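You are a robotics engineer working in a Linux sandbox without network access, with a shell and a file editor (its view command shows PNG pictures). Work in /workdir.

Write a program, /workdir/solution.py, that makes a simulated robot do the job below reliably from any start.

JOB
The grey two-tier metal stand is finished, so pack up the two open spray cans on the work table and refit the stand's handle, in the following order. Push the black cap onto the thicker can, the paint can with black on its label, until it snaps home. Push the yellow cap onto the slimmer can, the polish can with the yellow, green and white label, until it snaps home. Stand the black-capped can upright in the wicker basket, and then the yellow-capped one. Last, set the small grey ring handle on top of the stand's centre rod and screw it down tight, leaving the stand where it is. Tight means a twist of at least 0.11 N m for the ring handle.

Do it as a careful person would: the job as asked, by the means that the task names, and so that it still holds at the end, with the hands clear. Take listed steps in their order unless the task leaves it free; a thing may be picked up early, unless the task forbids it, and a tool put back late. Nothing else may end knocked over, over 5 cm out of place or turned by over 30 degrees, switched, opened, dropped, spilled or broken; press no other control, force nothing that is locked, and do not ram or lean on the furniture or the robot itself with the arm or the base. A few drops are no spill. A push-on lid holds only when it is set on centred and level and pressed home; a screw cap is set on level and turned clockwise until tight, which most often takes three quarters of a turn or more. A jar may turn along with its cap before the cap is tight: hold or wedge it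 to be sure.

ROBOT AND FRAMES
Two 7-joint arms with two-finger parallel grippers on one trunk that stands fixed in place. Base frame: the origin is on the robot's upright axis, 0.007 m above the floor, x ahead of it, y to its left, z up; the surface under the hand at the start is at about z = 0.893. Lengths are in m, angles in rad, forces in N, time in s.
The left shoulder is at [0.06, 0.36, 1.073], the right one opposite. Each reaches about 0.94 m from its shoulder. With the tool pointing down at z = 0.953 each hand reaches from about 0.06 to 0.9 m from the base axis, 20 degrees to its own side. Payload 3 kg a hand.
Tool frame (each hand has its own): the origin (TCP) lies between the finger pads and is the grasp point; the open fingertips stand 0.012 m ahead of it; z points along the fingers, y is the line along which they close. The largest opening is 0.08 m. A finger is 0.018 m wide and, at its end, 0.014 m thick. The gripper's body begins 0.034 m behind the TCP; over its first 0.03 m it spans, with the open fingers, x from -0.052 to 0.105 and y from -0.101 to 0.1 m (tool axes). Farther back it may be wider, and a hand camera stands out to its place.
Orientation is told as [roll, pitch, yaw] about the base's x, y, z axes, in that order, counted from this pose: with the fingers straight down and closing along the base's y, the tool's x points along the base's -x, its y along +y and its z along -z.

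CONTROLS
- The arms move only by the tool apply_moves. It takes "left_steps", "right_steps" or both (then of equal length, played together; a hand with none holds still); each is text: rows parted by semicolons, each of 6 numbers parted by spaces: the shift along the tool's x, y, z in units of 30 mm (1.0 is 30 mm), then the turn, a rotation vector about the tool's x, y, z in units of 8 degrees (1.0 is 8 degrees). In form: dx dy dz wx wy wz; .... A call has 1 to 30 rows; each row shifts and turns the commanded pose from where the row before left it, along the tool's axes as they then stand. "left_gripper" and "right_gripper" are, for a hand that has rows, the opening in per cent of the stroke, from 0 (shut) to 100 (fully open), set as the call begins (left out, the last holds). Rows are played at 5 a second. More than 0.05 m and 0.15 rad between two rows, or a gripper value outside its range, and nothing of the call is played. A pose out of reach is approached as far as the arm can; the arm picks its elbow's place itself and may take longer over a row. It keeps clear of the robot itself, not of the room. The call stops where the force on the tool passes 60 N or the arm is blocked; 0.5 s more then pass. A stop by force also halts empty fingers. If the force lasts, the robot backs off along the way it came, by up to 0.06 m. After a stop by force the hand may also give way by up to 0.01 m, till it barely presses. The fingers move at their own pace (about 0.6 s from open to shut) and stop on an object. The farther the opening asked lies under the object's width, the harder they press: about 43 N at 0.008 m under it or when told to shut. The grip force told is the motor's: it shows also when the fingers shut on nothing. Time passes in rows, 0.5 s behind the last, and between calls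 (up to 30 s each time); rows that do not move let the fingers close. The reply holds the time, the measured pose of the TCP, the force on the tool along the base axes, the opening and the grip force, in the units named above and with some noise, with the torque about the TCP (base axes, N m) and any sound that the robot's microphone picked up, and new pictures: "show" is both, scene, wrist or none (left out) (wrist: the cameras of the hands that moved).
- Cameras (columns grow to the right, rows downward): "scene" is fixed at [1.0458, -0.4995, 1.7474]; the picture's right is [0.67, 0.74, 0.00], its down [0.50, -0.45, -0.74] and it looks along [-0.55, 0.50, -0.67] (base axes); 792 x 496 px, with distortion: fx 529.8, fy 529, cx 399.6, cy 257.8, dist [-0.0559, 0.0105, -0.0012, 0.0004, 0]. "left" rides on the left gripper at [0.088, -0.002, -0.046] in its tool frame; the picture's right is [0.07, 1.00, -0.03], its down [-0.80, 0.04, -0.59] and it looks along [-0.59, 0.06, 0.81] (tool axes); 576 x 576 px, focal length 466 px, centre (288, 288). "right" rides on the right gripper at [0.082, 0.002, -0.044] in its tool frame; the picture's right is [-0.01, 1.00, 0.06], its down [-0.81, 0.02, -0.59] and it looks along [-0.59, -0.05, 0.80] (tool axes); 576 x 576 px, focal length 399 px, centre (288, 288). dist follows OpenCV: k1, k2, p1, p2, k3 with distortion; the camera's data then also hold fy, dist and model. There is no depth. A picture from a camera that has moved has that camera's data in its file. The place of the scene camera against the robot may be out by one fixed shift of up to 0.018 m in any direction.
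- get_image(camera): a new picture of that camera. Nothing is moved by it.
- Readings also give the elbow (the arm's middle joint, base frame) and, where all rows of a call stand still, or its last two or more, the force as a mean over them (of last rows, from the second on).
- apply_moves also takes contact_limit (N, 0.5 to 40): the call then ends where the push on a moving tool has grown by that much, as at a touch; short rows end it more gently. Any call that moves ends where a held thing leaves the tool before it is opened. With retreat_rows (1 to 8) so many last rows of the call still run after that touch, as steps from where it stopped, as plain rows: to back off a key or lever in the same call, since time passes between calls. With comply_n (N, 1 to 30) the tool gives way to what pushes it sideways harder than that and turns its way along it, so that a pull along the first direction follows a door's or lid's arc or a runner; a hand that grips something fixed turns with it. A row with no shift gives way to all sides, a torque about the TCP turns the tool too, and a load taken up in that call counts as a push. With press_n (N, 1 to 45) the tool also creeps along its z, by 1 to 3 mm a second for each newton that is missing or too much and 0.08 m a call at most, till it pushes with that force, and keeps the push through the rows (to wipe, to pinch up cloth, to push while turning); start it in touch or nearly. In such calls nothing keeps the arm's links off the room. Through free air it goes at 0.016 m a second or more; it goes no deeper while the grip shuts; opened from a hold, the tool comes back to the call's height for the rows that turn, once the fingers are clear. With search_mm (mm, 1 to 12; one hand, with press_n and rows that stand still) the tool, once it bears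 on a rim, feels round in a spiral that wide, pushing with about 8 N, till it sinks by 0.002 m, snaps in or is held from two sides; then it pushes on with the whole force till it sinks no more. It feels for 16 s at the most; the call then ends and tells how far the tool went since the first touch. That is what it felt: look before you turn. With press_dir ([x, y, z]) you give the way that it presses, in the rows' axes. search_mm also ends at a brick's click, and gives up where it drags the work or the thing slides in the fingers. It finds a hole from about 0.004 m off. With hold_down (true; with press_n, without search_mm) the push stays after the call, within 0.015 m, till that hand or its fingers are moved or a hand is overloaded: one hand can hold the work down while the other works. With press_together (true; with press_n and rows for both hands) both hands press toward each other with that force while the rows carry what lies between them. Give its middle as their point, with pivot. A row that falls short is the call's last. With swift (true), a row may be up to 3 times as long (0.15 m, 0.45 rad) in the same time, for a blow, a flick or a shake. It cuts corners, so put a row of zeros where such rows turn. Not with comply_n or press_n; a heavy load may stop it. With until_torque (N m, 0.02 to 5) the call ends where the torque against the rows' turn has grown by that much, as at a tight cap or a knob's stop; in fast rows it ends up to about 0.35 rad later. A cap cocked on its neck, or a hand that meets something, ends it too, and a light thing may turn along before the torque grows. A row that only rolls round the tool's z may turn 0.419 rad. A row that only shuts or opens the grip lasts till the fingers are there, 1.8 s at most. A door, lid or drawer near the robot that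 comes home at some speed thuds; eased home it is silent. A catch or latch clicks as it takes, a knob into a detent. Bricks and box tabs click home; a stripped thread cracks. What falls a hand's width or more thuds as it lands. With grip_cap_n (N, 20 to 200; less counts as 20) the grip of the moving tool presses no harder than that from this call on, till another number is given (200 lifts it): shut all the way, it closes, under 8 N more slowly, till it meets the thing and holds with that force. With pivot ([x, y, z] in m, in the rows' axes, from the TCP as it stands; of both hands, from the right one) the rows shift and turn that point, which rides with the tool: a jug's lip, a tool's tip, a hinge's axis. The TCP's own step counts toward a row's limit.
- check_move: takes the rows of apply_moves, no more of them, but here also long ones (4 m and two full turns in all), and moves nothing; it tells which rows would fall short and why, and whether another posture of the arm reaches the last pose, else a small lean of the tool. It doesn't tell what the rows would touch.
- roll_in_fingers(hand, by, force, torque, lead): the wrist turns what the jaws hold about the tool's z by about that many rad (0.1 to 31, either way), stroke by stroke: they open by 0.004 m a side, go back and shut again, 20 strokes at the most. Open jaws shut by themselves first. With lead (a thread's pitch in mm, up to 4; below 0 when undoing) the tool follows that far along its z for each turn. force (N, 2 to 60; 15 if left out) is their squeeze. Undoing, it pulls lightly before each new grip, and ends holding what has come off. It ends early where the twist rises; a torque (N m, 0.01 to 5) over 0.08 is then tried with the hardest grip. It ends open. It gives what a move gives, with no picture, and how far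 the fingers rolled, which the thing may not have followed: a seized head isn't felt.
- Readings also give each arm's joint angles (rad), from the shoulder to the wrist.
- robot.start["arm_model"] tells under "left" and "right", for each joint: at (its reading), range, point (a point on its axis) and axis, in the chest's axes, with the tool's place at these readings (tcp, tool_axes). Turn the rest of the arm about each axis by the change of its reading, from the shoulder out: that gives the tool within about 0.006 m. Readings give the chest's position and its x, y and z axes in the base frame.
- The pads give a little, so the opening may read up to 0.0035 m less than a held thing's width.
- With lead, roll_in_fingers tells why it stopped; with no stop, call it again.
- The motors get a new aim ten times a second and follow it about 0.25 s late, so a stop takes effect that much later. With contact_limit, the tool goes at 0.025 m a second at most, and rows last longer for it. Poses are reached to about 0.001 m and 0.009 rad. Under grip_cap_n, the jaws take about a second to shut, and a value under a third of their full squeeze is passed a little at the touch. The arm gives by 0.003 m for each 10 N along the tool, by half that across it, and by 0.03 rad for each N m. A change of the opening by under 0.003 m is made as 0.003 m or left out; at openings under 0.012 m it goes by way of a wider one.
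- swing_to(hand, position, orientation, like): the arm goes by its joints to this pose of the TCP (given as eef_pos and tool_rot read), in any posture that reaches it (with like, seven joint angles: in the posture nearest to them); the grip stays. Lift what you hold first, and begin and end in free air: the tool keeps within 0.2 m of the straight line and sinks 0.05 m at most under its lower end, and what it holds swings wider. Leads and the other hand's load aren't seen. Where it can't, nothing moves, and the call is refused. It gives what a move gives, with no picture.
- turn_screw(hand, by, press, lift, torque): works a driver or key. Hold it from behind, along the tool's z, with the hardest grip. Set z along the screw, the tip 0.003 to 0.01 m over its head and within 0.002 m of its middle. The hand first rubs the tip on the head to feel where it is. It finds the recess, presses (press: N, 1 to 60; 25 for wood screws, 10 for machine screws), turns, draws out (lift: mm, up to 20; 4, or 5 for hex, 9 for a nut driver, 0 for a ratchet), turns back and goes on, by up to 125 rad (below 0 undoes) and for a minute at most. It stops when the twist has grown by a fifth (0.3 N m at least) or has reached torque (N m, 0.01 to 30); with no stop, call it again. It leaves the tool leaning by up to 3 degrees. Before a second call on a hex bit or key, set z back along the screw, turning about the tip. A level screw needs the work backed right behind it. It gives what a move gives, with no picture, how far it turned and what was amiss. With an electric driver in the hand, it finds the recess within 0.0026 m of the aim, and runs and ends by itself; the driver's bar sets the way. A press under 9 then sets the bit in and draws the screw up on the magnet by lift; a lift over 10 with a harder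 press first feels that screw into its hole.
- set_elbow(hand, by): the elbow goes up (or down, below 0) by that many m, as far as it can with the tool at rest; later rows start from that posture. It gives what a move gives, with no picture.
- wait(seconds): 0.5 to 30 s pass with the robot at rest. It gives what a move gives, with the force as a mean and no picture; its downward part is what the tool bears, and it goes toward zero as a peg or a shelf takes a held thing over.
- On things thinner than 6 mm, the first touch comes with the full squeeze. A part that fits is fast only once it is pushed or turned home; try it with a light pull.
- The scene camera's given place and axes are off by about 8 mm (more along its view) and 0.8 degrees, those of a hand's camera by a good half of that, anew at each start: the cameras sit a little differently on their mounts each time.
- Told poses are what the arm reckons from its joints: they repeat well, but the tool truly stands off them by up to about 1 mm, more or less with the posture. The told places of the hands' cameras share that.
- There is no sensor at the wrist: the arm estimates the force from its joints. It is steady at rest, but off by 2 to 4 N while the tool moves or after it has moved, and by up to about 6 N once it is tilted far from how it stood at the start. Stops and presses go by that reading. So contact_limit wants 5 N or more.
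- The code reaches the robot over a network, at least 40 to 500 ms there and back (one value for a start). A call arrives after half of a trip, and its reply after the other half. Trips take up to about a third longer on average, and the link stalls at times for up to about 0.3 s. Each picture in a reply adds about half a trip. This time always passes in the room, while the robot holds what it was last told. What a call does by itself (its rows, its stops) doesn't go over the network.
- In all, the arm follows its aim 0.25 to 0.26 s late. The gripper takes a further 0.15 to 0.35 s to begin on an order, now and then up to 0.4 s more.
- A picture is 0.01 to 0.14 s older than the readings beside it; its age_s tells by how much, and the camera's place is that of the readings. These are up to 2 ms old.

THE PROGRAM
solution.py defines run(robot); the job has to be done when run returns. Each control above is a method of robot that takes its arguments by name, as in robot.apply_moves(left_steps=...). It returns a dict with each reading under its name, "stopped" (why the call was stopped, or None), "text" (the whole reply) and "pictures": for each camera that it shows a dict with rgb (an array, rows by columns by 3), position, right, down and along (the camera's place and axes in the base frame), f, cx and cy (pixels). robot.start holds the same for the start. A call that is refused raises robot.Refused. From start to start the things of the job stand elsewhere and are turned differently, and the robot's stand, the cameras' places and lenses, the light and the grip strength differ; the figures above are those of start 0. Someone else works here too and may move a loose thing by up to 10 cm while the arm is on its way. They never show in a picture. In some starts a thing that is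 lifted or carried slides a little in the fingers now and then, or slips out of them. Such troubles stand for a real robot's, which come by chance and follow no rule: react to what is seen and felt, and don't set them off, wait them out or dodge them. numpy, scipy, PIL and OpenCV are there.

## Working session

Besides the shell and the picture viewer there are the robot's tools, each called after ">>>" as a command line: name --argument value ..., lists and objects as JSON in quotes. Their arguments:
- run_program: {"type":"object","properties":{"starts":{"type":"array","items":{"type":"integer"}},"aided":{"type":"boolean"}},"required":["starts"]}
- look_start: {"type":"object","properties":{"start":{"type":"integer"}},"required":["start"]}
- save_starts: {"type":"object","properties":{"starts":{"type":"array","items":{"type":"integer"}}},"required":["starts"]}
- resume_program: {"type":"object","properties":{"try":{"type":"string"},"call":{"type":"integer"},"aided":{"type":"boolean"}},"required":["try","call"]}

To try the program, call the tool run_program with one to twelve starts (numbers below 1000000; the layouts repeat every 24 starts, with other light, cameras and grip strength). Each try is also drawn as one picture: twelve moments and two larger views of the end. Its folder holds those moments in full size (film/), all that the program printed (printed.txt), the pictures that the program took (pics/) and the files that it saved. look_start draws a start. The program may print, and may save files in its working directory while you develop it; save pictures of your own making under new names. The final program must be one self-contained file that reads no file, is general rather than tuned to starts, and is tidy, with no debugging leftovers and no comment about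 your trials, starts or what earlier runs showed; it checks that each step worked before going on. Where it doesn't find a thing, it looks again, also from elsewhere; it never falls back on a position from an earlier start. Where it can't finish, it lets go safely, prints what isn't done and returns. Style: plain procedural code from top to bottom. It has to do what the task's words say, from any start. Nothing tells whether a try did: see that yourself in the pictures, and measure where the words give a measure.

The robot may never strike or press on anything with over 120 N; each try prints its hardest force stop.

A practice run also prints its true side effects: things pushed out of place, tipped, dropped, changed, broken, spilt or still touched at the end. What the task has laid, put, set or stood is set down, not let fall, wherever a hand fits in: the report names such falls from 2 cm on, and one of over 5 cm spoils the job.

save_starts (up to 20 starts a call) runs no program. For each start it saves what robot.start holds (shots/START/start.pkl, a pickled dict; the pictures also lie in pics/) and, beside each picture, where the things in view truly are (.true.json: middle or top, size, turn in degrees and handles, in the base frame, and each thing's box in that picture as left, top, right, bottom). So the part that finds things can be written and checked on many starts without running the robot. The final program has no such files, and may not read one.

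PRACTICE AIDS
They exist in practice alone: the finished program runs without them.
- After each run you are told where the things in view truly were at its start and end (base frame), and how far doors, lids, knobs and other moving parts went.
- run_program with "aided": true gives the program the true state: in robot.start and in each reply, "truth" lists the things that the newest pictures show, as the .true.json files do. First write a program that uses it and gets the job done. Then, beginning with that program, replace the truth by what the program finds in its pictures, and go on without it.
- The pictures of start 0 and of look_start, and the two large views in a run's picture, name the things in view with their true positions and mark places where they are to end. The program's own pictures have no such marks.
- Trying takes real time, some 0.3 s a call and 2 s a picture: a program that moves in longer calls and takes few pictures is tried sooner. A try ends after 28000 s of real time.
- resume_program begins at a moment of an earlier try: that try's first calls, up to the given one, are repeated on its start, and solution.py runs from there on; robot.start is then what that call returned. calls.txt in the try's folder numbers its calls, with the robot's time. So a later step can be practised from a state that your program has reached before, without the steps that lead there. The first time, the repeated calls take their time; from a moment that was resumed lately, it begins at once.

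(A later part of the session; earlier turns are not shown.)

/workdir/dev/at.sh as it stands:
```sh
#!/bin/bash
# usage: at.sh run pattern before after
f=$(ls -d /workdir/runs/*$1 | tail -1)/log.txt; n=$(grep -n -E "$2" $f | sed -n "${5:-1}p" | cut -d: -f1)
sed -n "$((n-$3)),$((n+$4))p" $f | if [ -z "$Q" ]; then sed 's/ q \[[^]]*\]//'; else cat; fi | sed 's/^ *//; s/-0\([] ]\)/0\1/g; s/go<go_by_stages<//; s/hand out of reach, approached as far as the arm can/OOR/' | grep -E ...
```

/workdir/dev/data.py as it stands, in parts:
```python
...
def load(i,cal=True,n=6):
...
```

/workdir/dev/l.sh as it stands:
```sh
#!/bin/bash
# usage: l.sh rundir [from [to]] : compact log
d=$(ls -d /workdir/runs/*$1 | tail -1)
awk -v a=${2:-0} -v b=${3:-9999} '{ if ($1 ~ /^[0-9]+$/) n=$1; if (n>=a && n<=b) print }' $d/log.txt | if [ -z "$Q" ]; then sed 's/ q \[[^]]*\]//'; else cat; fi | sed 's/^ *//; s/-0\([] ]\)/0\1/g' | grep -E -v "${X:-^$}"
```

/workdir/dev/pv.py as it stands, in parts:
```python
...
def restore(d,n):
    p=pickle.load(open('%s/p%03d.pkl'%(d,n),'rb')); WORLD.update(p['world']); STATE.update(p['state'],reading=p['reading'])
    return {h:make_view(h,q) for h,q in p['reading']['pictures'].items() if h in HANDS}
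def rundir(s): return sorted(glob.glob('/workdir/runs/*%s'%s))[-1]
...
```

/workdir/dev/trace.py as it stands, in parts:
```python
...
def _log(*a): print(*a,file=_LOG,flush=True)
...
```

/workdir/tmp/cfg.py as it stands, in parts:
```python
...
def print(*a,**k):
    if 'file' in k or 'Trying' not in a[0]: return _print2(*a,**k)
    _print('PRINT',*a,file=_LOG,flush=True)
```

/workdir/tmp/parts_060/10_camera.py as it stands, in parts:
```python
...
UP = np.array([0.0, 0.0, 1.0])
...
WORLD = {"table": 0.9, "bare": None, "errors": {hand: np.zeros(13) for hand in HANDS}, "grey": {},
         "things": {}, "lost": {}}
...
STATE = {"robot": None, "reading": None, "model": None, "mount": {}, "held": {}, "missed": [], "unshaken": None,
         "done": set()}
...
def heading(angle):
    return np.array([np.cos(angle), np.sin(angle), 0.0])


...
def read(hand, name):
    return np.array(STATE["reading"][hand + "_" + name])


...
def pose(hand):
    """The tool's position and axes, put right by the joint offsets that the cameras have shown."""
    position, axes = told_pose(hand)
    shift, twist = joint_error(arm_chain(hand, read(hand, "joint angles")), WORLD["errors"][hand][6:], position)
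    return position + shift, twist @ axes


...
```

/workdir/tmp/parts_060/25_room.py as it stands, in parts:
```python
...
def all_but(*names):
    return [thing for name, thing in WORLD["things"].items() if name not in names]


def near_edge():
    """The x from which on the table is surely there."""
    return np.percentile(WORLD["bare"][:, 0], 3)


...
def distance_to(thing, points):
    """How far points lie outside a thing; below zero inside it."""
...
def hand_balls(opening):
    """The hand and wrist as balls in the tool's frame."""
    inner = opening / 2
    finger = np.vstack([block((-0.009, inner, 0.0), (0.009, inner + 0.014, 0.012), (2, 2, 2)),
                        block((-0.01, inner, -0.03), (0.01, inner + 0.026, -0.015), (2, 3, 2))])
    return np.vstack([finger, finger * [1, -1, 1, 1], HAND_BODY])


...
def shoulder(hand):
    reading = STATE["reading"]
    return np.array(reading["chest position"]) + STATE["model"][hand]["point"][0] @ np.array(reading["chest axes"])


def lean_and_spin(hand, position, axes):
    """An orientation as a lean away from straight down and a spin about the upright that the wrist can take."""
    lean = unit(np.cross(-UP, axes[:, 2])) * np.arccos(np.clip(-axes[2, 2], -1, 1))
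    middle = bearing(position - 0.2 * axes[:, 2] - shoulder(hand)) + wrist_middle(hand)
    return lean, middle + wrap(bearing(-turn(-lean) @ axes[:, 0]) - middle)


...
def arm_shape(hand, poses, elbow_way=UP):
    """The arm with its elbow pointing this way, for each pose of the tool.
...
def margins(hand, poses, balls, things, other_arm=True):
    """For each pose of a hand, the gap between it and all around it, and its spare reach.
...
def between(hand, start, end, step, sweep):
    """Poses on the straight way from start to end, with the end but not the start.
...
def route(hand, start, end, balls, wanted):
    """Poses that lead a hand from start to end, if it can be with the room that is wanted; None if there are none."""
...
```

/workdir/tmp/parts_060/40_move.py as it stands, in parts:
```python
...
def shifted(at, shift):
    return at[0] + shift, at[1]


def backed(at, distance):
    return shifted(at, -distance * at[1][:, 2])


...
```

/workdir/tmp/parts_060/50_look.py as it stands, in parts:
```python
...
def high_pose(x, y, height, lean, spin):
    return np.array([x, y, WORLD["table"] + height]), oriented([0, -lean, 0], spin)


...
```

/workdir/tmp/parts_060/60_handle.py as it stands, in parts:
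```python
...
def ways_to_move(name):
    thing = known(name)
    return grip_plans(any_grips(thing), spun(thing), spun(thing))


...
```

```bash
cd /workdir && X='look_round' dev/at.sh 060_start217 "come loose" 12 50 | cut -c1-170; cat > dev/chk.sh <<'E'
#!/bin/bash
cd /workdir
for d in runs/$1_*; do echo ${d##*_start} $(grep -o "heard: [a-z, ]*" $d/log.txt | sed 's/heard: //' | tr '\n' ' ') "|" $(grep -E 'press<screw_by' $d/log.txt | tail -9 | grep -c torque) $(tail -1 $d/log.txt); done
E
chmod +x dev/chk.sh; dev/chk.sh 060
```

```text
take yellow capped can r c3.6 t-68 r c3.7 t-68
200 t527 travel r [740 -151 1155] [35 28 -38] F [-1 -2 2] Tz-0.10 w79.8
201 t533 travel r [772 3 1078] [-1 68 -92] F [0 -2 4] Tz-0.06 w79.8
202 t534 look<take<take r [772 3 1078] [0 68 -92] F [0 -3 3] Tz-0.09 w79.8
remember: yellow capped can [772 87 902] m0.92 s0.923  
203 t536 go<take<take r [771 16 1070] [0 68 -91] F [0 -2 3] Tz0.02 w79.8
204 t539 take<take<set_in_basket r [773 81 1043] [1 68 -90] F [0 -2 5] Tz0.01 w79.8
205 t541 set_fingers<take<take r [774 81 1043] [1 68 -90] F [0 -3 5] Tz0.00 w53.2
206 t543 go<take<take r [768 79 1059] [0 68 -91] F [1 0 4] Tz0.09 w53.9
route:  (3.0s)
208 t554 travel r [756 -518 1178] [-2 60 -122] F [0 0 1] Tz-0.11 w52.8
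209 t556 travel r [762 -543 1168] [-2 60 -122] F [1 -2 2] Tz0.02 w52.8 heard: pop
PRINT Trying again, since the yellow cap has come loose.
211 t564 travel r [514 -326 1108] [0 68 -90] F [0 -2 2] Tz0.04 w52.8
212 t567 touch_down<set_down<put_aside r [514 -325 1060] [0 68 -90] F [0 -1 0] Tz-0.12 w52.8 STOP 6 (right hand): touch
213 t568 check_load<touch_down<set_down r [514 -326 1060] [0 68 -90] F [0 -1 0] Tz-0.12 w52.8
214 t570 touch_down<set_down<put_aside r [514 -326 1059] [0 68 -90] F [0 -1 3] Tz-0.14 w52.8 STOP 3 (right hand): touch
215 t572 check_load<touch_down<set_down r [514 -326 1059] [0 68 -90] F [-1 -1 4] Tz-0.17 w52.8
216 t573 touch_down<set_down<put_aside r [514 -326 1059] [0 68 -90] F [0 -1 4] Tz-0.15 w52.8 STOP 3 (right hand): touch
217 t575 check_load<touch_down<set_down r [514 -326 1059] [0 68 -90] F [0 -1 4] Tz-0.14 w52.8
remember: yellow capped can [514 -320 918] m-1.00 s0.923  
218 t577 set_fingers<let_go<set_down r [514 -326 1058] [0 68 -90] F [-1 -3 3] Tz-0.19 w79.8 heard: snap
219 t579 let_go<set_down<put_aside r [514 -345 1066] [0 68 -90] F [-1 -1 3] Tz-0.30 w79.8
220 t581 let_go<set_down<put_aside r [514 -400 1088] [0 68 -90] F [-1 -1 4] Tz-0.06 w79.8
remember: yellow capped can [514 -320 902] m-1.00 s0.923  
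221 t582 look<set_down<put_aside r [514 -401 1088] [0 68 -90] F [-1 -1 4] Tz-0.08 w79.8
remember: yellow capped can [514 -323 902] m0.87 s0.923  
223 t586 travel r [710 -459 1326] [16 7 -77] F [0 1 2] Tz-0.15 w79.8
224 t588 look<measure_basket<check_basket r [710 -459 1326] [16 7 -77] F [0 1 2] Tz-0.15 w79.8
226 t596 travel r [724 -450 1315] [-6 -16 8] F [-1 0 2] Tz-0.02 w79.8
227 t603 travel r [738 -440 1303] [-18 19 90] F [0 0 2] Tz0.00 w79.8
228 t608 travel r [749 -433 1294] [22 28 166] F [-1 0 1] Tz0.06 w79.8
229 t610 look<measure_basket<check_basket r [749 -433 1294] [22 28 166] F [0 0 1] Tz0.05 w79.8
231 t614 travel r [725 -554 1317] [-7 16 121] F [0 0 1] Tz-0.06 w79.8
232 t615 look<measure_basket<check_basket r [725 -554 1318] [-7 17 121] F [0 0 1] Tz-0.06 w79.8
234 t619 travel r [666 -509 1334] [-13 10 58] F [-1 -1 0] Tz0.05 w79.8
235 t621 look<measure_basket<check_basket r [666 -509 1333] [-13 10 58] F [-1 0 0] Tz0.04 w79.8
remember: basket [763 -520 919] m1.00 s1.051  
remember: black capped can [820 -464 920] m0.91 s1.026  
take yellow capped can r c3.4 t-68 r c3.4 t-68
237 t630 travel r [557 -436 1149] [34 31 -37] F [0 -1 4] Tz-0.14 w79.8
238 t635 travel r [516 -408 1076] [0 68 -88] F [1 -2 4] Tz0.01 w79.8
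239 t636 look<take<take r [516 -408 1076] [0 68 -88] F [1 -2 4] Tz0.00 w79.8
remember: yellow capped can [514 -323 902] m0.83 s0.923  
240 t638 go<take<take r [518 -394 1070] [0 68 -86] F [0 -2 2] Tz-0.14 w79.8
241 t642 take<take<set_in_basket r [514 -328 1044] [0 68 -87] F [0 -1 3] Tz-0.01 w79.8
242 t644 set_fingers<take<take r [514 -328 1045] [0 68 -87] F [0 -2 3] Tz-0.03 w52.8
243 t645 go<take<take r [511 -330 1058] [0 68 -86] F [0 -2 3] Tz-0.22 w52.8
245 t654 travel r [762 -544 1172] [-2 60 -121] F [0 -1 1] Tz-0.04 w52.8
247 t659 travel l [503 -201 1359] [-4 -35 -48] F [1 0 0] Tz-0.07 w80.1
248 t661 look<watch<set_in_basket r [762 -544 1172] [-2 60 -121] F [-1 0 2] Tz-0.19 w52.8
measure_load: [-139.2 0.0 66.3] sup 0 | yellow capped can [754 -553 1019] m-1.00 s0.923  
249 t666 touch_down<set_in_basket<pack_can r [764 -543 1097] [-2 59 -121] F [-1 0 0] Tz0.00 w52.8
250 t668 touch_down<set_in_basket<pack_can r [765 -543 1089] [-2 59 -121] F [-1 -1 1] Tz-0.03 w52.8 STOP 6 (right hand): touch
251 t670 check_load<touch_down<set_in_basket r [764 -543 1089] [-2 59 -121] F [0 -1 2] Tz0.00 w52.8
252 t671 touch_down<set_in_basket<pack_can r [764 -543 1089] [-2 59 -121] F [0 -1 2] Tz-0.03 w52.8 STOP 4 (right hand): touch
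253 t673 check_load<touch_down<set_in_basket r [764 -543 1089] [-2 59 -121] F [-1 -1 0] Tz-0.03 w52.8
254 t674 touch_down<set_in_basket<pack_can r [765 -543 1089] [-2 59 -121] F [0 0 2] Tz0.01 w52.8 STOP 3 (right hand): touch
255 t676 check_load<touch_down<set_in_basket r [765 -543 1089] [-2 59 -121] F [0 0 2] Tz-0.02 w52.8
remember: yellow capped can [755 -555 936] m-1.00 s0.923  
256 t678 set_fingers<let_go<set_in_basket r [764 -543 1089] [-2 59 -122] F [0 -2 4] Tz0.03 w79.8
257 t679 let_go<set_in_basket<pack_can r [756 -558 1099] [-2 59 -122] F [0 0 4] Tz-0.11 w79.8
258 t681 let_go<set_in_basket<pack_can r [731 -603 1130] [-2 59 -122] F [-1 -2 3] Tz-0.16 w79.8
212 snap snap | 5 cpu 96
213 snap snap thud | 5 cpu 120
214 snap snap | 5 cpu 140
215 snap snap thud, thud | 5 cpu 124
216 snap snap thud, thud thud thud | 5 cpu 144
217 snap snap pop snap | 5 cpu 137
218 snap snap | 5 cpu 142
219 snap snap | 5 cpu 133
220 snap snap thud, thud thud | 5 cpu 166
221 snap snap | 5 cpu 140
222 snap snap thud | 5 cpu 163
223 snap snap | 5 cpu 114
```

View /workdir/runs/060_start217/film.png

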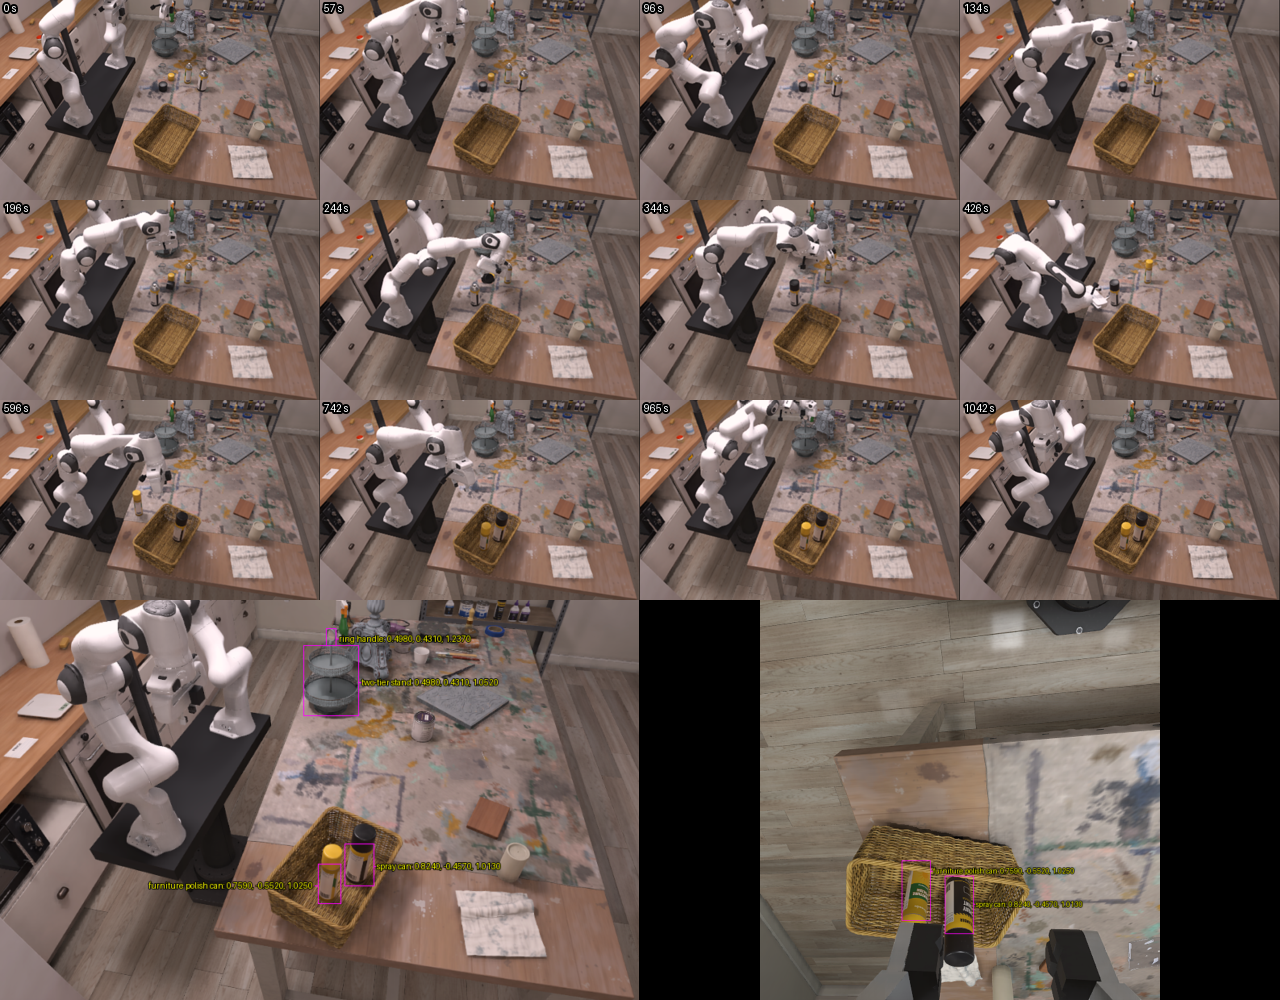

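```bash
cd /workdir && cat dev/inject.py; cat dev/mk.sh; grep -l "not where it should" runs/0[4-6]*/printed.txt | wc -l; ls -d runs/0[4-6]* | wc -l; cat runs/04[59]*/printed.txt runs/059*/printed.txt runs/060*/printed.txt | sed -E 's/black|yellow/X/' | sort | uniq -c | sort -rn
```

```text
# ================= dev only: let loads fall on purpose, to practise the recovery
_go=go; _DROP={}; _RNG=[None]
def go(hand,*stops,**o):
    name=STATE['held'].get(hand,{}).get('name'); f=_sys._getframe(1); names=[]
    while f: names.append(f.f_code.co_name); f=f.f_back
    key=name if name!='ring' else 'ring '+hand
    if names[0]=='travel' and _DROP.get(key) and not {'stand_up','put_aside'}&set(names):
        _DROP[key]-=1
        rows=rows_through(hand,stops,o.get('step',0.035),0.13); k=int(_RNG[0].uniform(*_SPAN)*len(rows))
        if k: play({hand:rows[:k]})
        play({hand:rows[k:k+4]},**{hand+'_gripper':min(100,100*(read(hand,'width')+0.012)/0.08)})
        _log('      DROP',name,'%d/%d'%(k,len(rows)))
        set_fingers(hand,0.0); check_load(hand)
    return _go(hand,*stops,**o)
_run2=run
def run(robot):
    _RNG[0]=np.random.default_rng(int(abs(sum(robot.start['left_eef_pos'])+sum(robot.start['pictures']['scene']['position']))*1e5))
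    _setup(_RNG[0]); _run2(robot)
#!/bin/bash
cd /workdir; cat parts/*.py dev/trace.py "$@" > solution.py; python3 -m py_compile solution.py
5
109
     24 Trying again, since the X capped can slipped out of the fingers.
     22 Trying again, since the ring slipped out of the fingers.
     15 Trying again, since no hand can get at the X capped can.
      5 Trying again, since the X cap slipped out of the fingers.
      4 Trying again, since the X can slipped out of the fingers.
      3 Not done: set the ring handle on the stand's rod.
      3 Not done: screw the ring handle down tight.
      2 Trying again, since the X capped can did not come to stand on the basket's floor.
      2 Trying again, since the X cap has come loose.
      2 Giving up, since the ring was not found.
      1 Trying again, since the right hand finds no free way.
      1 Trying again, since the right hand did not reach its place.
      1 Trying again, since the basket is not where it should be.
      1 Trying again, since the X capped can is not where it should be.
      1 Trying again, since the X capped can did not come to rest where it should.
      1 Trying again, since the X cap has come off its can.
      1 Not done: stand the X-capped can in the basket.
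```

```bash
cd /workdir && python - <<'E'
import glob,re,collections,numpy as np,os
L=collections.defaultdict(list)
for d in sorted(glob.glob('runs/0[3-6]*')):
    f=d+'/log.txt'
    if not os.path.exists(f): continue
    s=open(f).read()
    if 'first_look' not in s: continue
    n=int(d.split('start')[1]); seen=set()
    for m in re.finditer(r'remember: ([a-z ]+) \[\s*(-?\d+)\s+(-?\d+)',s.split('take ')[0]):
        if m[1] not in seen: seen.add(m[1]); L[n%24,m[1]].append((n,int(m[2]),int(m[3])))
c=0
for k,v in sorted(L.items()):
    a=np.array(v); med=np.median(a[:,1:],axis=0); off=np.linalg.norm(a[:,1:]-med,axis=1); c+=len(a)*(k[1]=='ring')
    if off.max()>12: print(k,[(int(x[0]),int(o)) for x,o in zip(a,off) if o>12],len(a))
print(c)
E
```

```text
(11, 'basket') [(35, 17)] 5
(14, 'basket') [(134, 45), (134, 46)] 7
(23, 'basket') [(191, 16), (215, 16)] 9
156
```

```bash
cd /workdir && cat > dev/stale.py <<'E'

# ================= dev only: make a remembered place wrong just before the arm goes there
_seen=set(); _R=[None]
def _stale(name):
    if name in _seen or name not in WORLD['things']: return
    _seen.add(name); th=WORLD['things'][name]
    for _ in range(200):
        d=_R[0].uniform(0.05,0.1)*heading(_R[0].uniform(0,6.28)); p=th['position']+d
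        if name=='basket' or (p[0]>near_edge()+0.04 and all(min(distance_to(o,p+UP*h) for h in (0.02,0.1))>0.07 for o in all_but(name))):
            th['position']=p; _log('      STALE',name,np.round(d,3)); return
def _wrap(fn,pick):
    f=globals()[fn]
    def g(*a):
        for n in pick(*a): _stale(n)
        return f(*a)
    globals()[fn]=g
_wrap('fetch_cap',lambda c:[] if {c+' cap',c+' can'}&_seen else [c+_R[0].choice([' cap',' can'])])
_wrap('set_in_basket',lambda c:[c+' capped can'])
_wrap('set_ring_on',lambda:['ring'])
_run3=run
def run(robot):
    _R[0]=np.random.default_rng(int(abs(sum(robot.start['pictures']['scene']['position']))*1e5)); _run3(robot)
E
dev/mk.sh dev/stale.py
```

```text
(no output)
```

>>> run_program --starts '[200,203,209,210,214,223]' --aided true

```text
start 200: the program ran to its end; ended at 1098 s after 405 calls; force stops 0; side effects: none; picture: runs/061_start200/film.png
truly, at the start (base frame, m): spray can middle [0.748, -0.087, 0.989], turned 13.0 degrees; furniture polish can middle [0.86, 0.019, 1.005], turned -81.0 degrees; wicker basket top [0.68, -0.476, 0.933], turned 103.0 degrees; two-tier stand middle [0.557, 0.446, 1.055], turned 10.0 degrees
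truly, at the end (base frame, m): spray can middle [0.687, -0.393, 1.009], turned -50.0 degrees; furniture polish can middle [0.668, -0.508, 1.036], turned -62.0 degrees; wicker basket top [0.68, -0.476, 0.933], turned 103.0 degrees; two-tier stand middle [0.559, 0.447, 1.055], turned 12.0 degrees; ring handle middle [0.559, 0.447, 1.24], turned -29.0 degrees; lid middle [0.671, -0.499, 1.129], turned -148.0 degrees
Trying again, since the black cap is not where it should be.
Trying again, since the yellow cap is not where it should be.
Trying again, since the black capped can is not where it should be.
Trying again, since the yellow capped can is not where it should be.

start 203: the program ran to its end; ended at 866 s after 371 calls; force stops 0; side effects: none; picture: runs/061_start203/film.png
truly, at the start (base frame, m): spray can middle [0.688, -0.026, 0.988], turned -14.0 degrees; furniture polish can middle [0.93, 0.052, 1.002], turned -57.0 degrees; wicker basket top [0.728, -0.499, 0.929], turned 82.0 degrees; two-tier stand middle [0.652, 0.438, 1.052], turned 101.0 degrees
truly, at the end (base frame, m): spray can middle [0.783, -0.432, 1.006], turned -90.0 degrees; furniture polish can middle [0.708, -0.521, 1.032], turned 145.0 degrees; wicker basket top [0.728, -0.499, 0.929], turned 82.0 degrees; two-tier stand middle [0.654, 0.439, 1.052], turned 100.0 degrees; ring handle middle [0.654, 0.439, 1.238], turned -37.0 degrees
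Trying again, since the black cap is not where it should be.
Trying again, since the yellow cap is not where it should be.
Trying again, since the black capped can is not where it should be.
Trying again, since the yellow capped can is not where it should be.

start 209: the program ran to its end; ended at 921 s after 363 calls; force stops 0; side effects: none; picture: runs/061_start209/film.png
truly, at the start (base frame, m): spray can middle [0.778, -0.07, 0.99], turned 27.0 degrees; furniture polish can middle [0.876, -0.051, 0.989], turned -123.0 degrees; wicker basket top [0.604, -0.358, 0.903], turned 177.0 degrees; two-tier stand middle [0.529, 0.373, 1.045], turned -179.0 degrees
truly, at the end (base frame, m): spray can middle [0.508, -0.385, 0.998], turned -92.0 degrees; furniture polish can middle [0.633, -0.401, 0.997], turned 151.0 degrees; wicker basket top [0.604, -0.358, 0.903], turned 177.0 degrees; two-tier stand middle [0.533, 0.375, 1.045], turned 179.0 degrees; ring handle middle [0.533, 0.375, 1.231], turned -34.0 degrees; lid middle [0.508, -0.385, 1.087], turned -66.0 degrees; lid middle [0.633, -0.401, 1.085], turned 91.0 degrees
Trying again, since the black can is not where it should be.
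Trying again, since the yellow can is not where it should be.
Trying again, since the black capped can is not where it should be.
Trying again, since the yellow capped can is not where it should be.

start 210: the program ran to its end; ended at 210 s after 63 calls; force stops 0; side effects: none; picture: runs/061_start210/film.png
truly, at the start (base frame, m): spray can middle [0.616, -0.03, 0.981], turned 170.0 degrees; furniture polish can middle [0.896, -0.128, 0.994], turned 82.0 degrees; wicker basket top [0.603, -0.574, 0.921], turned 95.0 degrees; two-tier stand middle [0.591, 0.302, 1.045], turned 98.0 degrees
truly, at the end (base frame, m): spray can middle [0.615, -0.031, 0.981], turned 170.0 degrees; furniture polish can middle [0.896, -0.128, 0.994], turned 82.0 degrees; wicker basket top [0.603, -0.574, 0.921], turned 95.0 degrees; two-tier stand middle [0.591, 0.302, 1.045], turned 98.0 degrees
Trying again, since the black cap is not where it should be.
Trying again, since the right hand finds no free way.
Trying again, since the right hand finds no free way.
Trying again, since the right hand finds no free way.
Trying again, since the right hand finds no free way.
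Trying again, since the right hand finds no free way.
Trying again, since the right hand finds no free way.
Trying again, since the right hand finds no free way.
Trying again, since the right hand finds no free way.
Trying again, since the right hand finds no free way.
Trying again, since the right hand finds no free way.
Trying again, since the right hand finds no free way.
Trying again, since the right hand finds no free way.
Trying again, since the right hand finds no free way.
Trying again, since the right hand finds no free way.
Trying again, since the right hand finds no free way.
Trying again, since the right hand finds no free way.
Not done: push the yellow cap onto the polish can.
Not done: stand the black-capped can in the basket.
Not done: stand the yellow-capped can in the basket.
Not done: set the ring handle on the stand's rod.
Not done: screw the ring handle down tight.

start 214: the program ran to its end; ended at 942 s after 393 calls; force stops 0; side effects: none; picture: runs/061_start214/film.png
truly, at the start (base frame, m): spray can middle [0.7, -0.18, 0.989], turned -88.0 degrees; furniture polish can middle [0.742, -0.078, 1.005], turned 2.0 degrees; wicker basket top [0.559, -0.38, 0.914], turned 176.0 degrees; two-tier stand middle [0.613, 0.339, 1.056], turned 3.0 degrees
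truly, at the end (base frame, m): spray can middle [0.491, -0.41, 0.997], turned -173.0 degrees; furniture polish can middle [0.589, -0.419, 1.013], turned -83.0 degrees; wicker basket top [0.559, -0.38, 0.914], turned 176.0 degrees; two-tier stand middle [0.613, 0.34, 1.056], turned 2.0 degrees; ring handle middle [0.613, 0.34, 1.242], turned -39.0 degrees; lid middle [0.491, -0.41, 1.075], turned 42.0 degrees; lid middle [0.589, -0.419, 1.107], turned -19.0 degrees
Trying again, since the black can is not where it should be.
Trying again, since there is no room for the black cap.
Trying again, since there is no room for the black cap.
Trying again, since the yellow can is not where it should be.
Trying again, since the black capped can is not where it should be.
Trying again, since the yellow capped can is not where it should be.

start 223: the program ran to its end; ended at 930 s after 367 calls; force stops 0; side effects: none; picture: runs/061_start223/film.png
truly, at the start (base frame, m): spray can middle [0.874, -0.1, 0.99], turned 86.0 degrees; furniture polish can middle [0.647, 0.089, 0.996], turned -38.0 degrees; wicker basket top [0.539, -0.306, 0.907], turned -175.0 degrees; two-tier stand middle [0.578, 0.265, 1.049], turned -84.0 degrees
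truly, at the end (base frame, m): spray can middle [0.446, -0.283, 0.998], turned 147.0 degrees; furniture polish can middle [0.569, -0.269, 1.004], turned 2.0 degrees; wicker basket top [0.539, -0.306, 0.907], turned -175.0 degrees; two-tier stand middle [0.583, 0.266, 1.049], turned -85.0 degrees; ring handle middle [0.583, 0.266, 1.235], turned -40.0 degrees; lid middle [0.446, -0.283, 1.083], turned 172.0 degrees; lid middle [0.569, -0.269, 1.096], turned 138.0 degrees
Trying again, since the black cap is not where it should be.
Trying again, since the yellow cap is not where it should be.
Trying again, since the black capped can is not where it should be.
Trying again, since the yellow capped can is not where it should be.
Trying again, since the right hand did not reach its place.
```

```bash
cd /workdir && grep -h STALE runs/061_*/log.txt | awk '{print $2,$3,$4}' | sed 's/ \[.*//' | sort | uniq -c; dev/l.sh 061_start210 | tail -n +12 | grep -v "^route" | cut -c1-170 | sed -n 28,75p; ls runs/061_start210/*.pkl | xargs -n1 basename | tr '\n' ' '
```

```text
      2 black can
      4 black cap
      5 black capped can
      3 yellow can
      3 yellow cap
      5 yellow capped can
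32 t97 go<take<take l [513 -164 990] [0 0 -40] F [1 0 2] Tz-0.01 w79.9
33 t100 take<take<fetch_cap l [513 -164 919] [0 0 -40] F [1 -1 2] Tz-0.20 w79.9
34 t102 set_fingers<take<take l [513 -163 919] [0 0 -40] F [1 -2 2] Tz-0.21 w62.4
35 t103 go<take<take l [510 -161 932] [0 0 -40] F [0 -1 1] Tz-0.23 w62.4
36 t105 raise_elbow<travel<hover l [510 -161 934] [0 0 -40] F [-2 0 0] Tz-0.35 w62.4 left hand out of reach, approached as far as the arm can: row 1
38 t109 go<go_by_stages<travel l [617 -30 1133] [0 0 -40] F [-1 -1 0] Tz-0.23 w62.4
40 t113 go<go_by_stages<travel r [541 -231 1224] [1 -23 71] F [-2 0 2] Tz0.15 w79.9
41 t114 look<watch<set_cap_on r [541 -232 1224] [1 -23 71] F [-2 0 2] Tz0.15 w79.9
measure_load: [0.0 0.0 23.1] sup 0 | black cap [616 -31 1109] m-1.00 s0.961 err[-0.5 -0.7 1.4] tilt 0.4/0 
remember: black can [616 -31 896] m0.90 s0.961 err[-0.4 -0.7 1.5] tilt 0.0/0 
42 t116 go<set_cap_on<cap_can l [617 -30 1103] [0 0 -40] F [0 -2 2] Tz-0.14 w62.4
43 t118 touch_down<set_cap_on<cap_can l [616 -30 1076] [0 0 -40] F [2 -1 3] Tz0.00 w62.4
44 t120 touch_down<set_cap_on<cap_can l [616 -30 1062] [0 0 -40] F [0 0 2] Tz-0.23 w62.4 STOP 9 (left hand): touch
45 t121 check_load<touch_down<set_cap_on l [616 -30 1062] [0 0 -40] F [1 -1 2] Tz-0.19 w62.4
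46 t122 set_fingers<let_go<set_cap_on l [616 -30 1062] [0 0 -40] F [0 -1 2] Tz-0.19 w79.9
47 t124 let_go<set_cap_on<cap_can l [617 -31 1082] [0 0 -40] F [0 -1 0] Tz-0.16 w79.9
48 t125 let_go<set_cap_on<cap_can l [616 -30 1142] [0 0 -40] F [0 0 1] Tz-0.10 w79.9
remember: black capped can [616 -31 896] m0.90 s0.961 err[-0.4 -0.7 1.5] tilt 0.0/0 
49 t126 look<set_cap_on<cap_can l [616 -30 1142] [0 0 -40] F [0 0 1] Tz-0.11 w79.9
remember: black capped can [615 -31 896] m0.90 s0.961 err[-0.5 -0.1 1.5] tilt 0.0/0 
50 t128 set_fingers<snap_cap<cap_can l [616 -30 1142] [0 0 -40] F [0 0 1] Tz-0.11 w0.0
52 t129 go<go_by_stages<travel l [616 -31 1122] [0 0 -46] F [1 -2 2] Tz-0.06 w0.0
53 t130 touch_down<snap_cap<cap_can l [616 -31 1115] [0 0 -46] F [0 -1 1] Tz-0.10 w0.0
54 t132 touch_down<snap_cap<cap_can l [615 -31 1100] [0 0 -46] F [0 0 2] Tz0.04 w0.0 STOP 10 (left hand): touch
55 t135 press<snap_cap<cap_can l [615 -31 1100] [0 -1 -46] F [-1 0 24] Tz0.03 w0.0
56 t137 press<snap_cap<cap_can l [615 -31 1099] [1 -1 -46] F [-6 2 44] Tz-0.13 w0.0 heard: snap
57 t140 snap_cap<cap_can l [616 -31 1118] [0 0 -46] F [-2 -1 0] Tz-0.10 w0.0
58 t141 set_fingers<snap_cap<cap_can l [616 -31 1118] [0 0 -46] F [-2 -1 0] Tz-0.10 w79.9
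STALE yellow can [0.076 0.002 0.   ]
take yellow can r c4.1 t-75 r c4.8 t-82
60 t159 go<go_by_stages<travel l [341 416 1394] [0 0 0] F [1 -2 1] Tz-0.06 w79.9
61 t176 rise<travel<take r [541 -232 1344] [1 -23 71] F [0 0 0] Tz0.19 w79.9
PRINT Trying again, since the right hand finds no free way.
take yellow can r c5.1 t-75 r c5.8 t-82
PRINT Trying again, since the right hand finds no free way.
take yellow can r c6.1 t-75 r c6.8 t-82
PRINT Trying again, since the right hand finds no free way.
take yellow can r c7.1 t-75 r c7.8 t-82
PRINT Trying again, since the right hand finds no free way.
take yellow can r c8.1 t-75 r c8.8 t-82
PRINT Trying again, since the right hand finds no free way.
take yellow can r c9.1 t-75 r c9.8 t-82
PRINT Trying again, since the right hand finds no free way.
take yellow can r c10.1 t-75 r c10.8 t-82
PRINT Trying again, since the right hand finds no free way.
take yellow can r c11.1 t-75 r c11.8 t-82
PRINT Trying again, since the right hand finds no free way.
take yellow can r c12.1 t-75 r c12.8 t-82
p001.pkl p002.pkl p003.pkl p004.pkl p005.pkl p006.pkl p011.pkl p018.pkl p022.pkl p025.pkl p031.pkl p041.pkl p049.pkl 
```

```bash
cd /workdir && X='xxxx' dev/at.sh 061_start223 "did not reach" 8 6 | cut -c1-200; echo; dev/at.sh 061_start214 "no room" 5 10 | cut -c1-170
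```

```text
remember: black capped can [446 -283 906] m0.83 s1.015 err[-0.0 1.1 -1.6] tilt 0.1/0 
take yellow capped can r c1.8 t-70 r c1.8 t-70
212 t566 raise_elbow<travel<take r [468 -258 1300] [-6 7 -28] F [0 -1 1] Tz-0.11 w80.0 right OOR: row 1
214 t568 travel r [615 -81 1151] [6 46 -43] F [-2 -2 -1] Tz-0.08 w80.0
215 t570 travel r [695 18 1068] [1 70 -54] F [-2 -1 -2] Tz-0.15 w80.0
216 t571 look<take<take r [696 18 1068] [1 70 -54] F [-2 -1 -2] Tz-0.13 w80.0
remember: yellow capped can [646 90 899] m0.90 s0.979 err[0.1 0.4 -0.1] tilt 0.1/0 
217 t573 go<take<take r [693 26 1067] [1 70 -51] F [-1 -1 -2] Tz-0.11 w80.0 the right forearm leant on something, up to 33 N stops so far: 1 STOP 2 (right hand): the arm was blocked (forearm
PRINT Trying again, since the right hand did not reach its place.
219 t576 travel r [571 -269 1287] [-14 19 -62] F [-1 0 0] Tz0.01 w80.0 stops so far: 1
220 t577 look<measure_basket<check_basket r [571 -269 1287] [-14 19 -62] F [-1 -1 0] Tz0.00 w80.0 stops so far: 1
222 t583 travel r [582 -344 1287] [8 19 70] F [0 0 0] Tz0.10 w80.0 stops so far: 1
223 t584 look<measure_basket<check_basket r [582 -344 1287] [8 19 70] F [0 0 0] Tz0.10 w80.0 stops so far: 1
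225 t587 travel r [481 -372 1301] [0 7 36] F [1 0 0] Tz-0.03 w80.0 stops so far: 1
226 t588 look<measure_basket<check_basket r [481 -372 1301] [0 7 36] F [1 0 0] Tz0.02 w80.0 stops so far: 1

28 t92 look<look_round<known r [342 -249 1308] [5 -11 15] F [-1 0 1] Tz-0.03 w80.0
29 t94 raise_elbow<travel<point_camera r [342 -249 1308] [5 -11 15] F [0 0 1] Tz0.01 w80.0 right OOR: row 1
31 t98 travel r [569 -291 1292] [-3 -1 69] F [-2 -2 1] Tz-0.11 w80.0
32 t99 look<look_round<known r [568 -290 1292] [-3 -1 69] F [-1 -1 0] Tz-0.08 w80.0
remember: black can [700 -179 906] m0.73 s0.931 err[-0.1 0.9 0.3] tilt 0.0/0 
PRINT Trying again, since there is no room for the black cap.
PRINT Trying again, since there is no room for the black cap.
34 t113 travel l [440 -42 955] [0 0 30] F [3 -1 -1] Tz0.13 w60.5
35 t115 touch_down<set_down<put_aside l [441 -40 941] [0 0 30] F [1 -2 -1] Tz0.20 w60.5
36 t117 touch_down<set_down<put_aside l [441 -41 929] [0 0 30] F [1 0 0] Tz0.19 w60.5 STOP 9 (left hand): touch
37 t118 check_load<touch_down<set_down l [441 -41 929] [0 0 30] F [1 0 0] Tz0.19 w60.5
remember: black cap [442 -40 907] m-1.00 s0.931 err[-189.8 65.5 -207.0] tilt 0.1/0 
38 t119 set_fingers<let_go<set_down l [441 -41 929] [0 0 30] F [1 0 0] Tz0.25 w79.5
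39 t121 let_go<set_down<put_aside l [441 -41 949] [0 0 30] F [2 0 -1] Tz-0.01 w79.5
40 t122 let_go<set_down<put_aside l [441 -40 1009] [0 0 30] F [2 0 0] Tz0.05 w79.5
remember: black cap [442 -40 906] m-1.00 s0.931 err[-190.0 66.0 -207.9] tilt 0.0/0 
```

```bash
cd /workdir; tail -8 runs/061_start210/calls.txt | cut -c1-160; grep -E "^ *(21[2-9]) " runs/061_start223/log.txt | cut -c1-420; echo; echo "other leanings:"; grep -c "leant" runs/04[59]*/log.txt runs/059*/log.txt runs/06*/log.txt | grep -v ":0"
cd dev; cat > t_stuck.py <<'E'
from t_pack import *
from pv import restore,rundir
dd=rundir('061_start210'); restore(dd,49); STATE['done'].add('black cap')
TH=WORLD['things']; TH['yellow can']['position']=TH['yellow can']['position']+[0.076,0.002,0]
print({k:np.round(v['position'],3).tolist() for k,v in TH.items()})
r=pickle.load(open(dd+'/p011.pkl','rb'))['reading']; print(r['left_eef_pos'],r['right_eef_pos'])
plans=ways_to_move('yellow can'); print(len(plans))
for p in plans[:8]:
    h=p['hand']; e=backed(p['pose'],0.085)
    print(d(p),np.round(e[0],3),margins(h,[e,p['pose']],hand_balls(.08),all_but(),False),np.round(arm_shape(h,[pose(h),e])[1],2).tolist())
E
python t_stuck.py; python pv.py 061_start223 1 1.0 216; cp ../tmp/a.png ../tmp/lean223.png; ls ../runs/061_start223/film
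```

```text
56 137.4 s apply_moves
57 139.7 s apply_moves
58 141.1 s apply_moves
59 155.1 s check_move
60 159.2 s apply_moves
61 176.5 s apply_moves
62 206.6 s check_move
63 210.3 s apply_moves
212 t566 raise_elbow<travel<take r [468 -258 1300] [-6 7 -28] F [-0 -1 1] Tz-0.11 w80.0 q [-3 -3 5 18 1 18 6] right hand out of reach, approached as far as the arm can: row 1
214 t568 go<go_by_stages<travel r [615 -81 1151] [6 46 -43] F [-2 -2 -1] Tz-0.08 w80.0 q [-2 4 6 14 5 16 11]
215 t570 go<go_by_stages<travel r [695 18 1068] [1 70 -54] F [-2 -1 -2] Tz-0.15 w80.0 q [-0 10 6 9 7 16 13]
216 t571 look<take<take r [696 18 1068] [1 70 -54] F [-2 -1 -2] Tz-0.13 w80.0 q [-0 10 6 9 7 16 13]
217 t573 go<take<take r [693 26 1067] [1 70 -51] F [-1 -1 -2] Tz-0.11 w80.0 q [0 11 6 8 7 17 13] the right forearm leant on something, up to 33 N stops so far: 1 STOP 2 (right hand): the arm was blocked (forearm on something outside)
219 t576 go<go_by_stages<travel r [571 -269 1287] [-14 19 -62] F [-1 -0 -0] Tz0.01 w80.0 q [-2 2 4 12 2 21 12] stops so far: 1

other leanings:
runs/049_start122/log.txt:4
runs/049_start167/log.txt:1
runs/061_start223/log.txt:1
{'basket': [0.604, -0.577, 0.913], 'stand': [0.591, 0.301, 0.896], 'tin': [0.865, 0.076, 0.896], 'yellow can': [0.971, -0.126, 0.896], 'yellow cap': [0.46, -0.024, 0.896], 'ring': [0.497, 0.135, 0.902], 'black capped can': [0.616, -0.031, 0.896]}
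[0.4566, -0.2198, 1.0049] [0.3399, -0.4136, 1.3961]
2
r c4.0 t-75 [ 0.908 -0.179  1.064] (array([0.051 , 0.0019]), array([0.0632, 0.0006])) [[0.38, 1.7], [1.22, 0.52], [0.42, -2.07]]
r c4.0 t-82 [ 0.906 -0.18   1.05 ] (array([0.0363, 0.0026]), array([0.0372, 0.0014])) [[0.38, 2.03], [1.22, 0.63], [0.42, -1.75]]
00_0s.png
01_60s.png
02_86s.png
03_140s.png
04_176s.png
05_222s.png
06_289s.png
07_370s.png
08_466s.png
09_611s.png
10_755s.png
11_930s.png
```

```bash
cd /workdir/dev; cat >> t_stuck.py <<'E'
STATE['reading']=dict(STATE['reading'],**{k:v for k,v in pickle.load(open(dd+'/p002.pkl','rb'))['reading'].items() if k.startswith('left')})
print('left',pose('left')[0])
h='right'; B=hand_balls(.08)
for tag,st in (('as was',pose(h)),('risen',shifted(pose(h),UP*0.12)),('parked',high_pose(0.34,1.15*shoulder(h)[1],0.5,0,0))):
    for p in plans:
        e=backed(p['pose'],0.085); t=time.time(); r=route(h,st,e,B,0.06)
        P=between(h,st,e,0.05,0.25); g,s=margins(h,P,B,all_but())
        print(tag,'route',r and [np.round(x[0],2).tolist() for x in r],'%.1fs'%(time.time()-t),'spin',[round(lean_and_spin(h,*a)[1],2) for a in (st,e)]); 
        if not r: print('   gaps',np.round(g,2),'\n   spare',np.round(s,2),'\n   twist',np.round(arm_shape(h,P)[1][0],1),'\n   spin',np.round(arm_shape(h,P)[1][2],1))
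E
python t_stuck.py | tail -n +6; cd ..; grep -h "leant" runs/049_start122/log.txt runs/049_start167/log.txt | cut -c1-260; dev/l.sh 061_start223 | grep -E "^remember: (basket|black capped)" | head -12
```

```text
left [0.3592 0.4003 1.4193]
as was route None 7.6s spin [np.float64(1.24), np.float64(3.84)]
   gaps [0.2  0.18 0.18 0.17 0.16 0.14 0.12 0.11 0.1  0.1  0.11 0.09 0.08 0.06 0.05] 
   spare [ 0.14  0.13  0.12  0.11  0.1   0.09  0.07  0.04  0.01 -0.01 -0.04 -0.02  0.01  0.04  0.06] 
   twist [0.4 0.5 0.5 0.6 0.7 0.7 0.8 0.9 1.  1.1 1.2 1.3 1.5 1.6 1.7] 
   spin [ 0.6  0.9  1.1  1.3  1.6  1.8  2.   2.3  2.6  2.8  3.1 -2.9 -2.6 -2.3 -2.1]
as was route None 7.7s spin [np.float64(1.24), np.float64(3.84)]
   gaps [0.19 0.18 0.17 0.17 0.15 0.13 0.11 0.1  0.09 0.09 0.09 0.08 0.06 0.06 0.04] 
   spare [ 0.14  0.13  0.12  0.11  0.1   0.08  0.06  0.03  0.   -0.03 -0.02  0.01  0.04  0.05  0.04] 
   twist [0.4 0.5 0.6 0.6 0.7 0.8 0.9 1.  1.2 1.3 1.5 1.6 1.8 1.9 2. ] 
   spin [ 0.6  0.9  1.1  1.4  1.6  1.9  2.1  2.4  2.7  3.  -2.9 -2.6 -2.3 -2.  -1.7]
risen route None 7.2s spin [np.float64(1.24), np.float64(3.84)]
   gaps [0.29 0.27 0.24 0.22 0.21 0.2  0.18 0.16 0.14 0.13 0.13 0.11 0.09 0.07 0.05] 
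   spare [ 0.15  0.16  0.14  0.13  0.12  0.1   0.07  0.05  0.02 -0.   -0.03 -0.03  0.    0.03  0.06] 
   twist [0.4 0.4 0.5 0.5 0.6 0.7 0.8 0.8 0.9 1.  1.1 1.3 1.4 1.6 1.7] 
   spin [ 0.5  0.8  1.   1.2  1.5  1.7  2.   2.2  2.5  2.7  3.  -3.  -2.7 -2.4 -2.1]
risen route None 7.3s spin [np.float64(1.24), np.float64(3.84)]
   gaps [0.29 0.26 0.24 0.22 0.2  0.19 0.17 0.15 0.13 0.12 0.11 0.09 0.07 0.06 0.04] 
   spare [ 0.15  0.15  0.14  0.13  0.12  0.09  0.07  0.04  0.01 -0.02 -0.03 -0.    0.03  0.05  0.04] 
   twist [0.4 0.4 0.5 0.6 0.6 0.7 0.8 0.9 1.1 1.2 1.4 1.6 1.7 1.9 2. ] 
   spin [ 0.5  0.8  1.   1.2  1.5  1.8  2.   2.3  2.6  2.9 -3.  -2.7 -2.4 -2.  -1.7]
parked route None 9.6s spin [np.float64(0.0), np.float64(3.84)]
   gaps [0.36 0.34 0.32 0.3  0.29 0.28 0.26 0.23 0.22 0.2  0.18 0.15 0.14 0.12 0.1  0.1  0.1  0.1  0.08 0.06 0.05] 
   spare [ 0.09  0.11  0.12  0.14  0.15  0.16  0.15  0.14  0.13  0.12  0.11  0.09  0.07  0.04  0.02 -0.01 -0.04 -0.02  0.01  0.04  0.06] 
   twist [0.  0.1 0.1 0.2 0.2 0.3 0.3 0.4 0.4 0.5 0.6 0.7 0.8 0.9 1.  1.1 1.2 1.3 1.5 1.6 1.7] 
   spin [-0.4 -0.3 -0.1  0.1  0.2  0.4  0.6  0.8  1.   1.3  1.5  1.8  2.   2.3  2.5  2.8  3.1 -2.9 -2.6 -2.3 -2.1]
parked route None 9.7s spin [np.float64(0.0), np.float64(3.84)]
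   gaps [0.36 0.34 0.32 0.3  0.29 0.28 0.26 0.24 0.22 0.2  0.18 0.15 0.13 0.11 0.1  0.08 0.08 0.08 0.08 0.06 0.05 0.04] 
   spare [ 0.09  0.11  0.12  0.14  0.15  0.16  0.15  0.14  0.13  0.11  0.1   0.1   0.07  0.05  0.02 -0.01 -0.04 -0.02  0.01  0.04  0.05  0.04] 
   twist [0.1 0.1 0.1 0.2 0.2 0.3 0.3 0.4 0.5 0.5 0.6 0.7 0.8 0.9 1.1 1.2 1.4 1.5 1.7 1.8 1.9 2. ] 
   spin [-0.4 -0.3 -0.1  0.   0.2  0.4  0.6  0.8  1.   1.2  1.5  1.7  2.   2.2  2.5  2.8  3.1 -2.9 -2.6 -2.3 -2.  -1.7]
269 t676 touch_down<set_in_basket<pack_can r [503 -454 1088] [-19 73 14] F [0 -2 -2] Tz-0.36 w57.7 q [-4 4 6 17 -7 23 -3] the right wrist leant on something, up to 49 N hardest press of base, trunk or arm so far: 49 N
270 t678 touch_down<set_in_basket<pack_can r [505 -454 1086] [-19 72 14] F [-0 -1 -2] Tz-0.28 w57.7 q [-4 4 6 17 -7 23 -3] the right wrist leant on something, up to 70 N hardest press of base, trunk or arm so far: 70 N stops so far: 1 STOP 5 (right hand): the 
271 t679 check_load<touch_down<set_in_basket r [505 -454 1086] [-19 72 14] F [-0 -1 -2] Tz-0.27 w57.7 q [-4 4 6 17 -7 23 -3] the right wrist leant on something, up to 7 N hardest press of base, trunk or arm so far: 70 N stops so far: 1
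272 t681 rise<set_in_basket<pack_can r [505 -453 1185] [-19 72 14] F [0 -2 -3] Tz-0.33 w57.7 q [-4 4 6 16 -8 25 -5] the right wrist leant on something, up to 7 N hardest press of base, trunk or arm so far: 70 N stops so far: 1
203 t521 set_fingers<let_go<set_in_basket r [695 -483 1059] [-40 79 -125] F [-2 0 3] Tz-0.66 w80.0 q [-1 9 -6 12 15 23 10] the right wrist leant on something, up to 12 N
remember: basket [540 -307 901] m1.00 s0.999 err[0.6 -0.5 1.6] tilt 0.6/0 
remember: black capped can [876 -104 899] m0.71 s1.015 err[1.5 -4.4 0.1] tilt 0.0/0 
remember: black capped can [872 -103 899] m0.94 s1.015 err[0.1 1.1 0.1] tilt 0.0/0 
remember: basket [539 -306 900] m1.00 s0.998 err[0.5 0.1 1.1] tilt 0.3/0 
remember: black capped can [874 -103 897] m0.82 s1.015 err[1.3 1.3 -2.4] tilt 0.6/0 
remember: basket [539 -306 900] m1.00 s1.002 err[0.4 0.1 0.9] tilt 0.2/0 
remember: black capped can [874 -102 897] m0.86 s1.015 err[0.9 1.6 -2.4] tilt 0.6/0 
remember: black capped can [446 -281 908] m-1.00 s1.015 err[-1.7 2.9 -106.6] tilt 5.5/6 
remember: black capped can [447 -282 911] m-1.00 s1.015 err[5.4 -3.4 -103.3] tilt 0.2/6 
remember: basket [540 -306 900] m1.00 s1.002 err[0.5 -0.0 1.0] tilt 0.3/0 
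remember: black capped can [446 -283 906] m0.81 s1.015 err[0.0 1.0 -1.4] tilt 0.1/0 
remember: basket [540 -306 900] m1.00 s1.000 err[0.5 -0.2 1.1] tilt 0.4/0 
```

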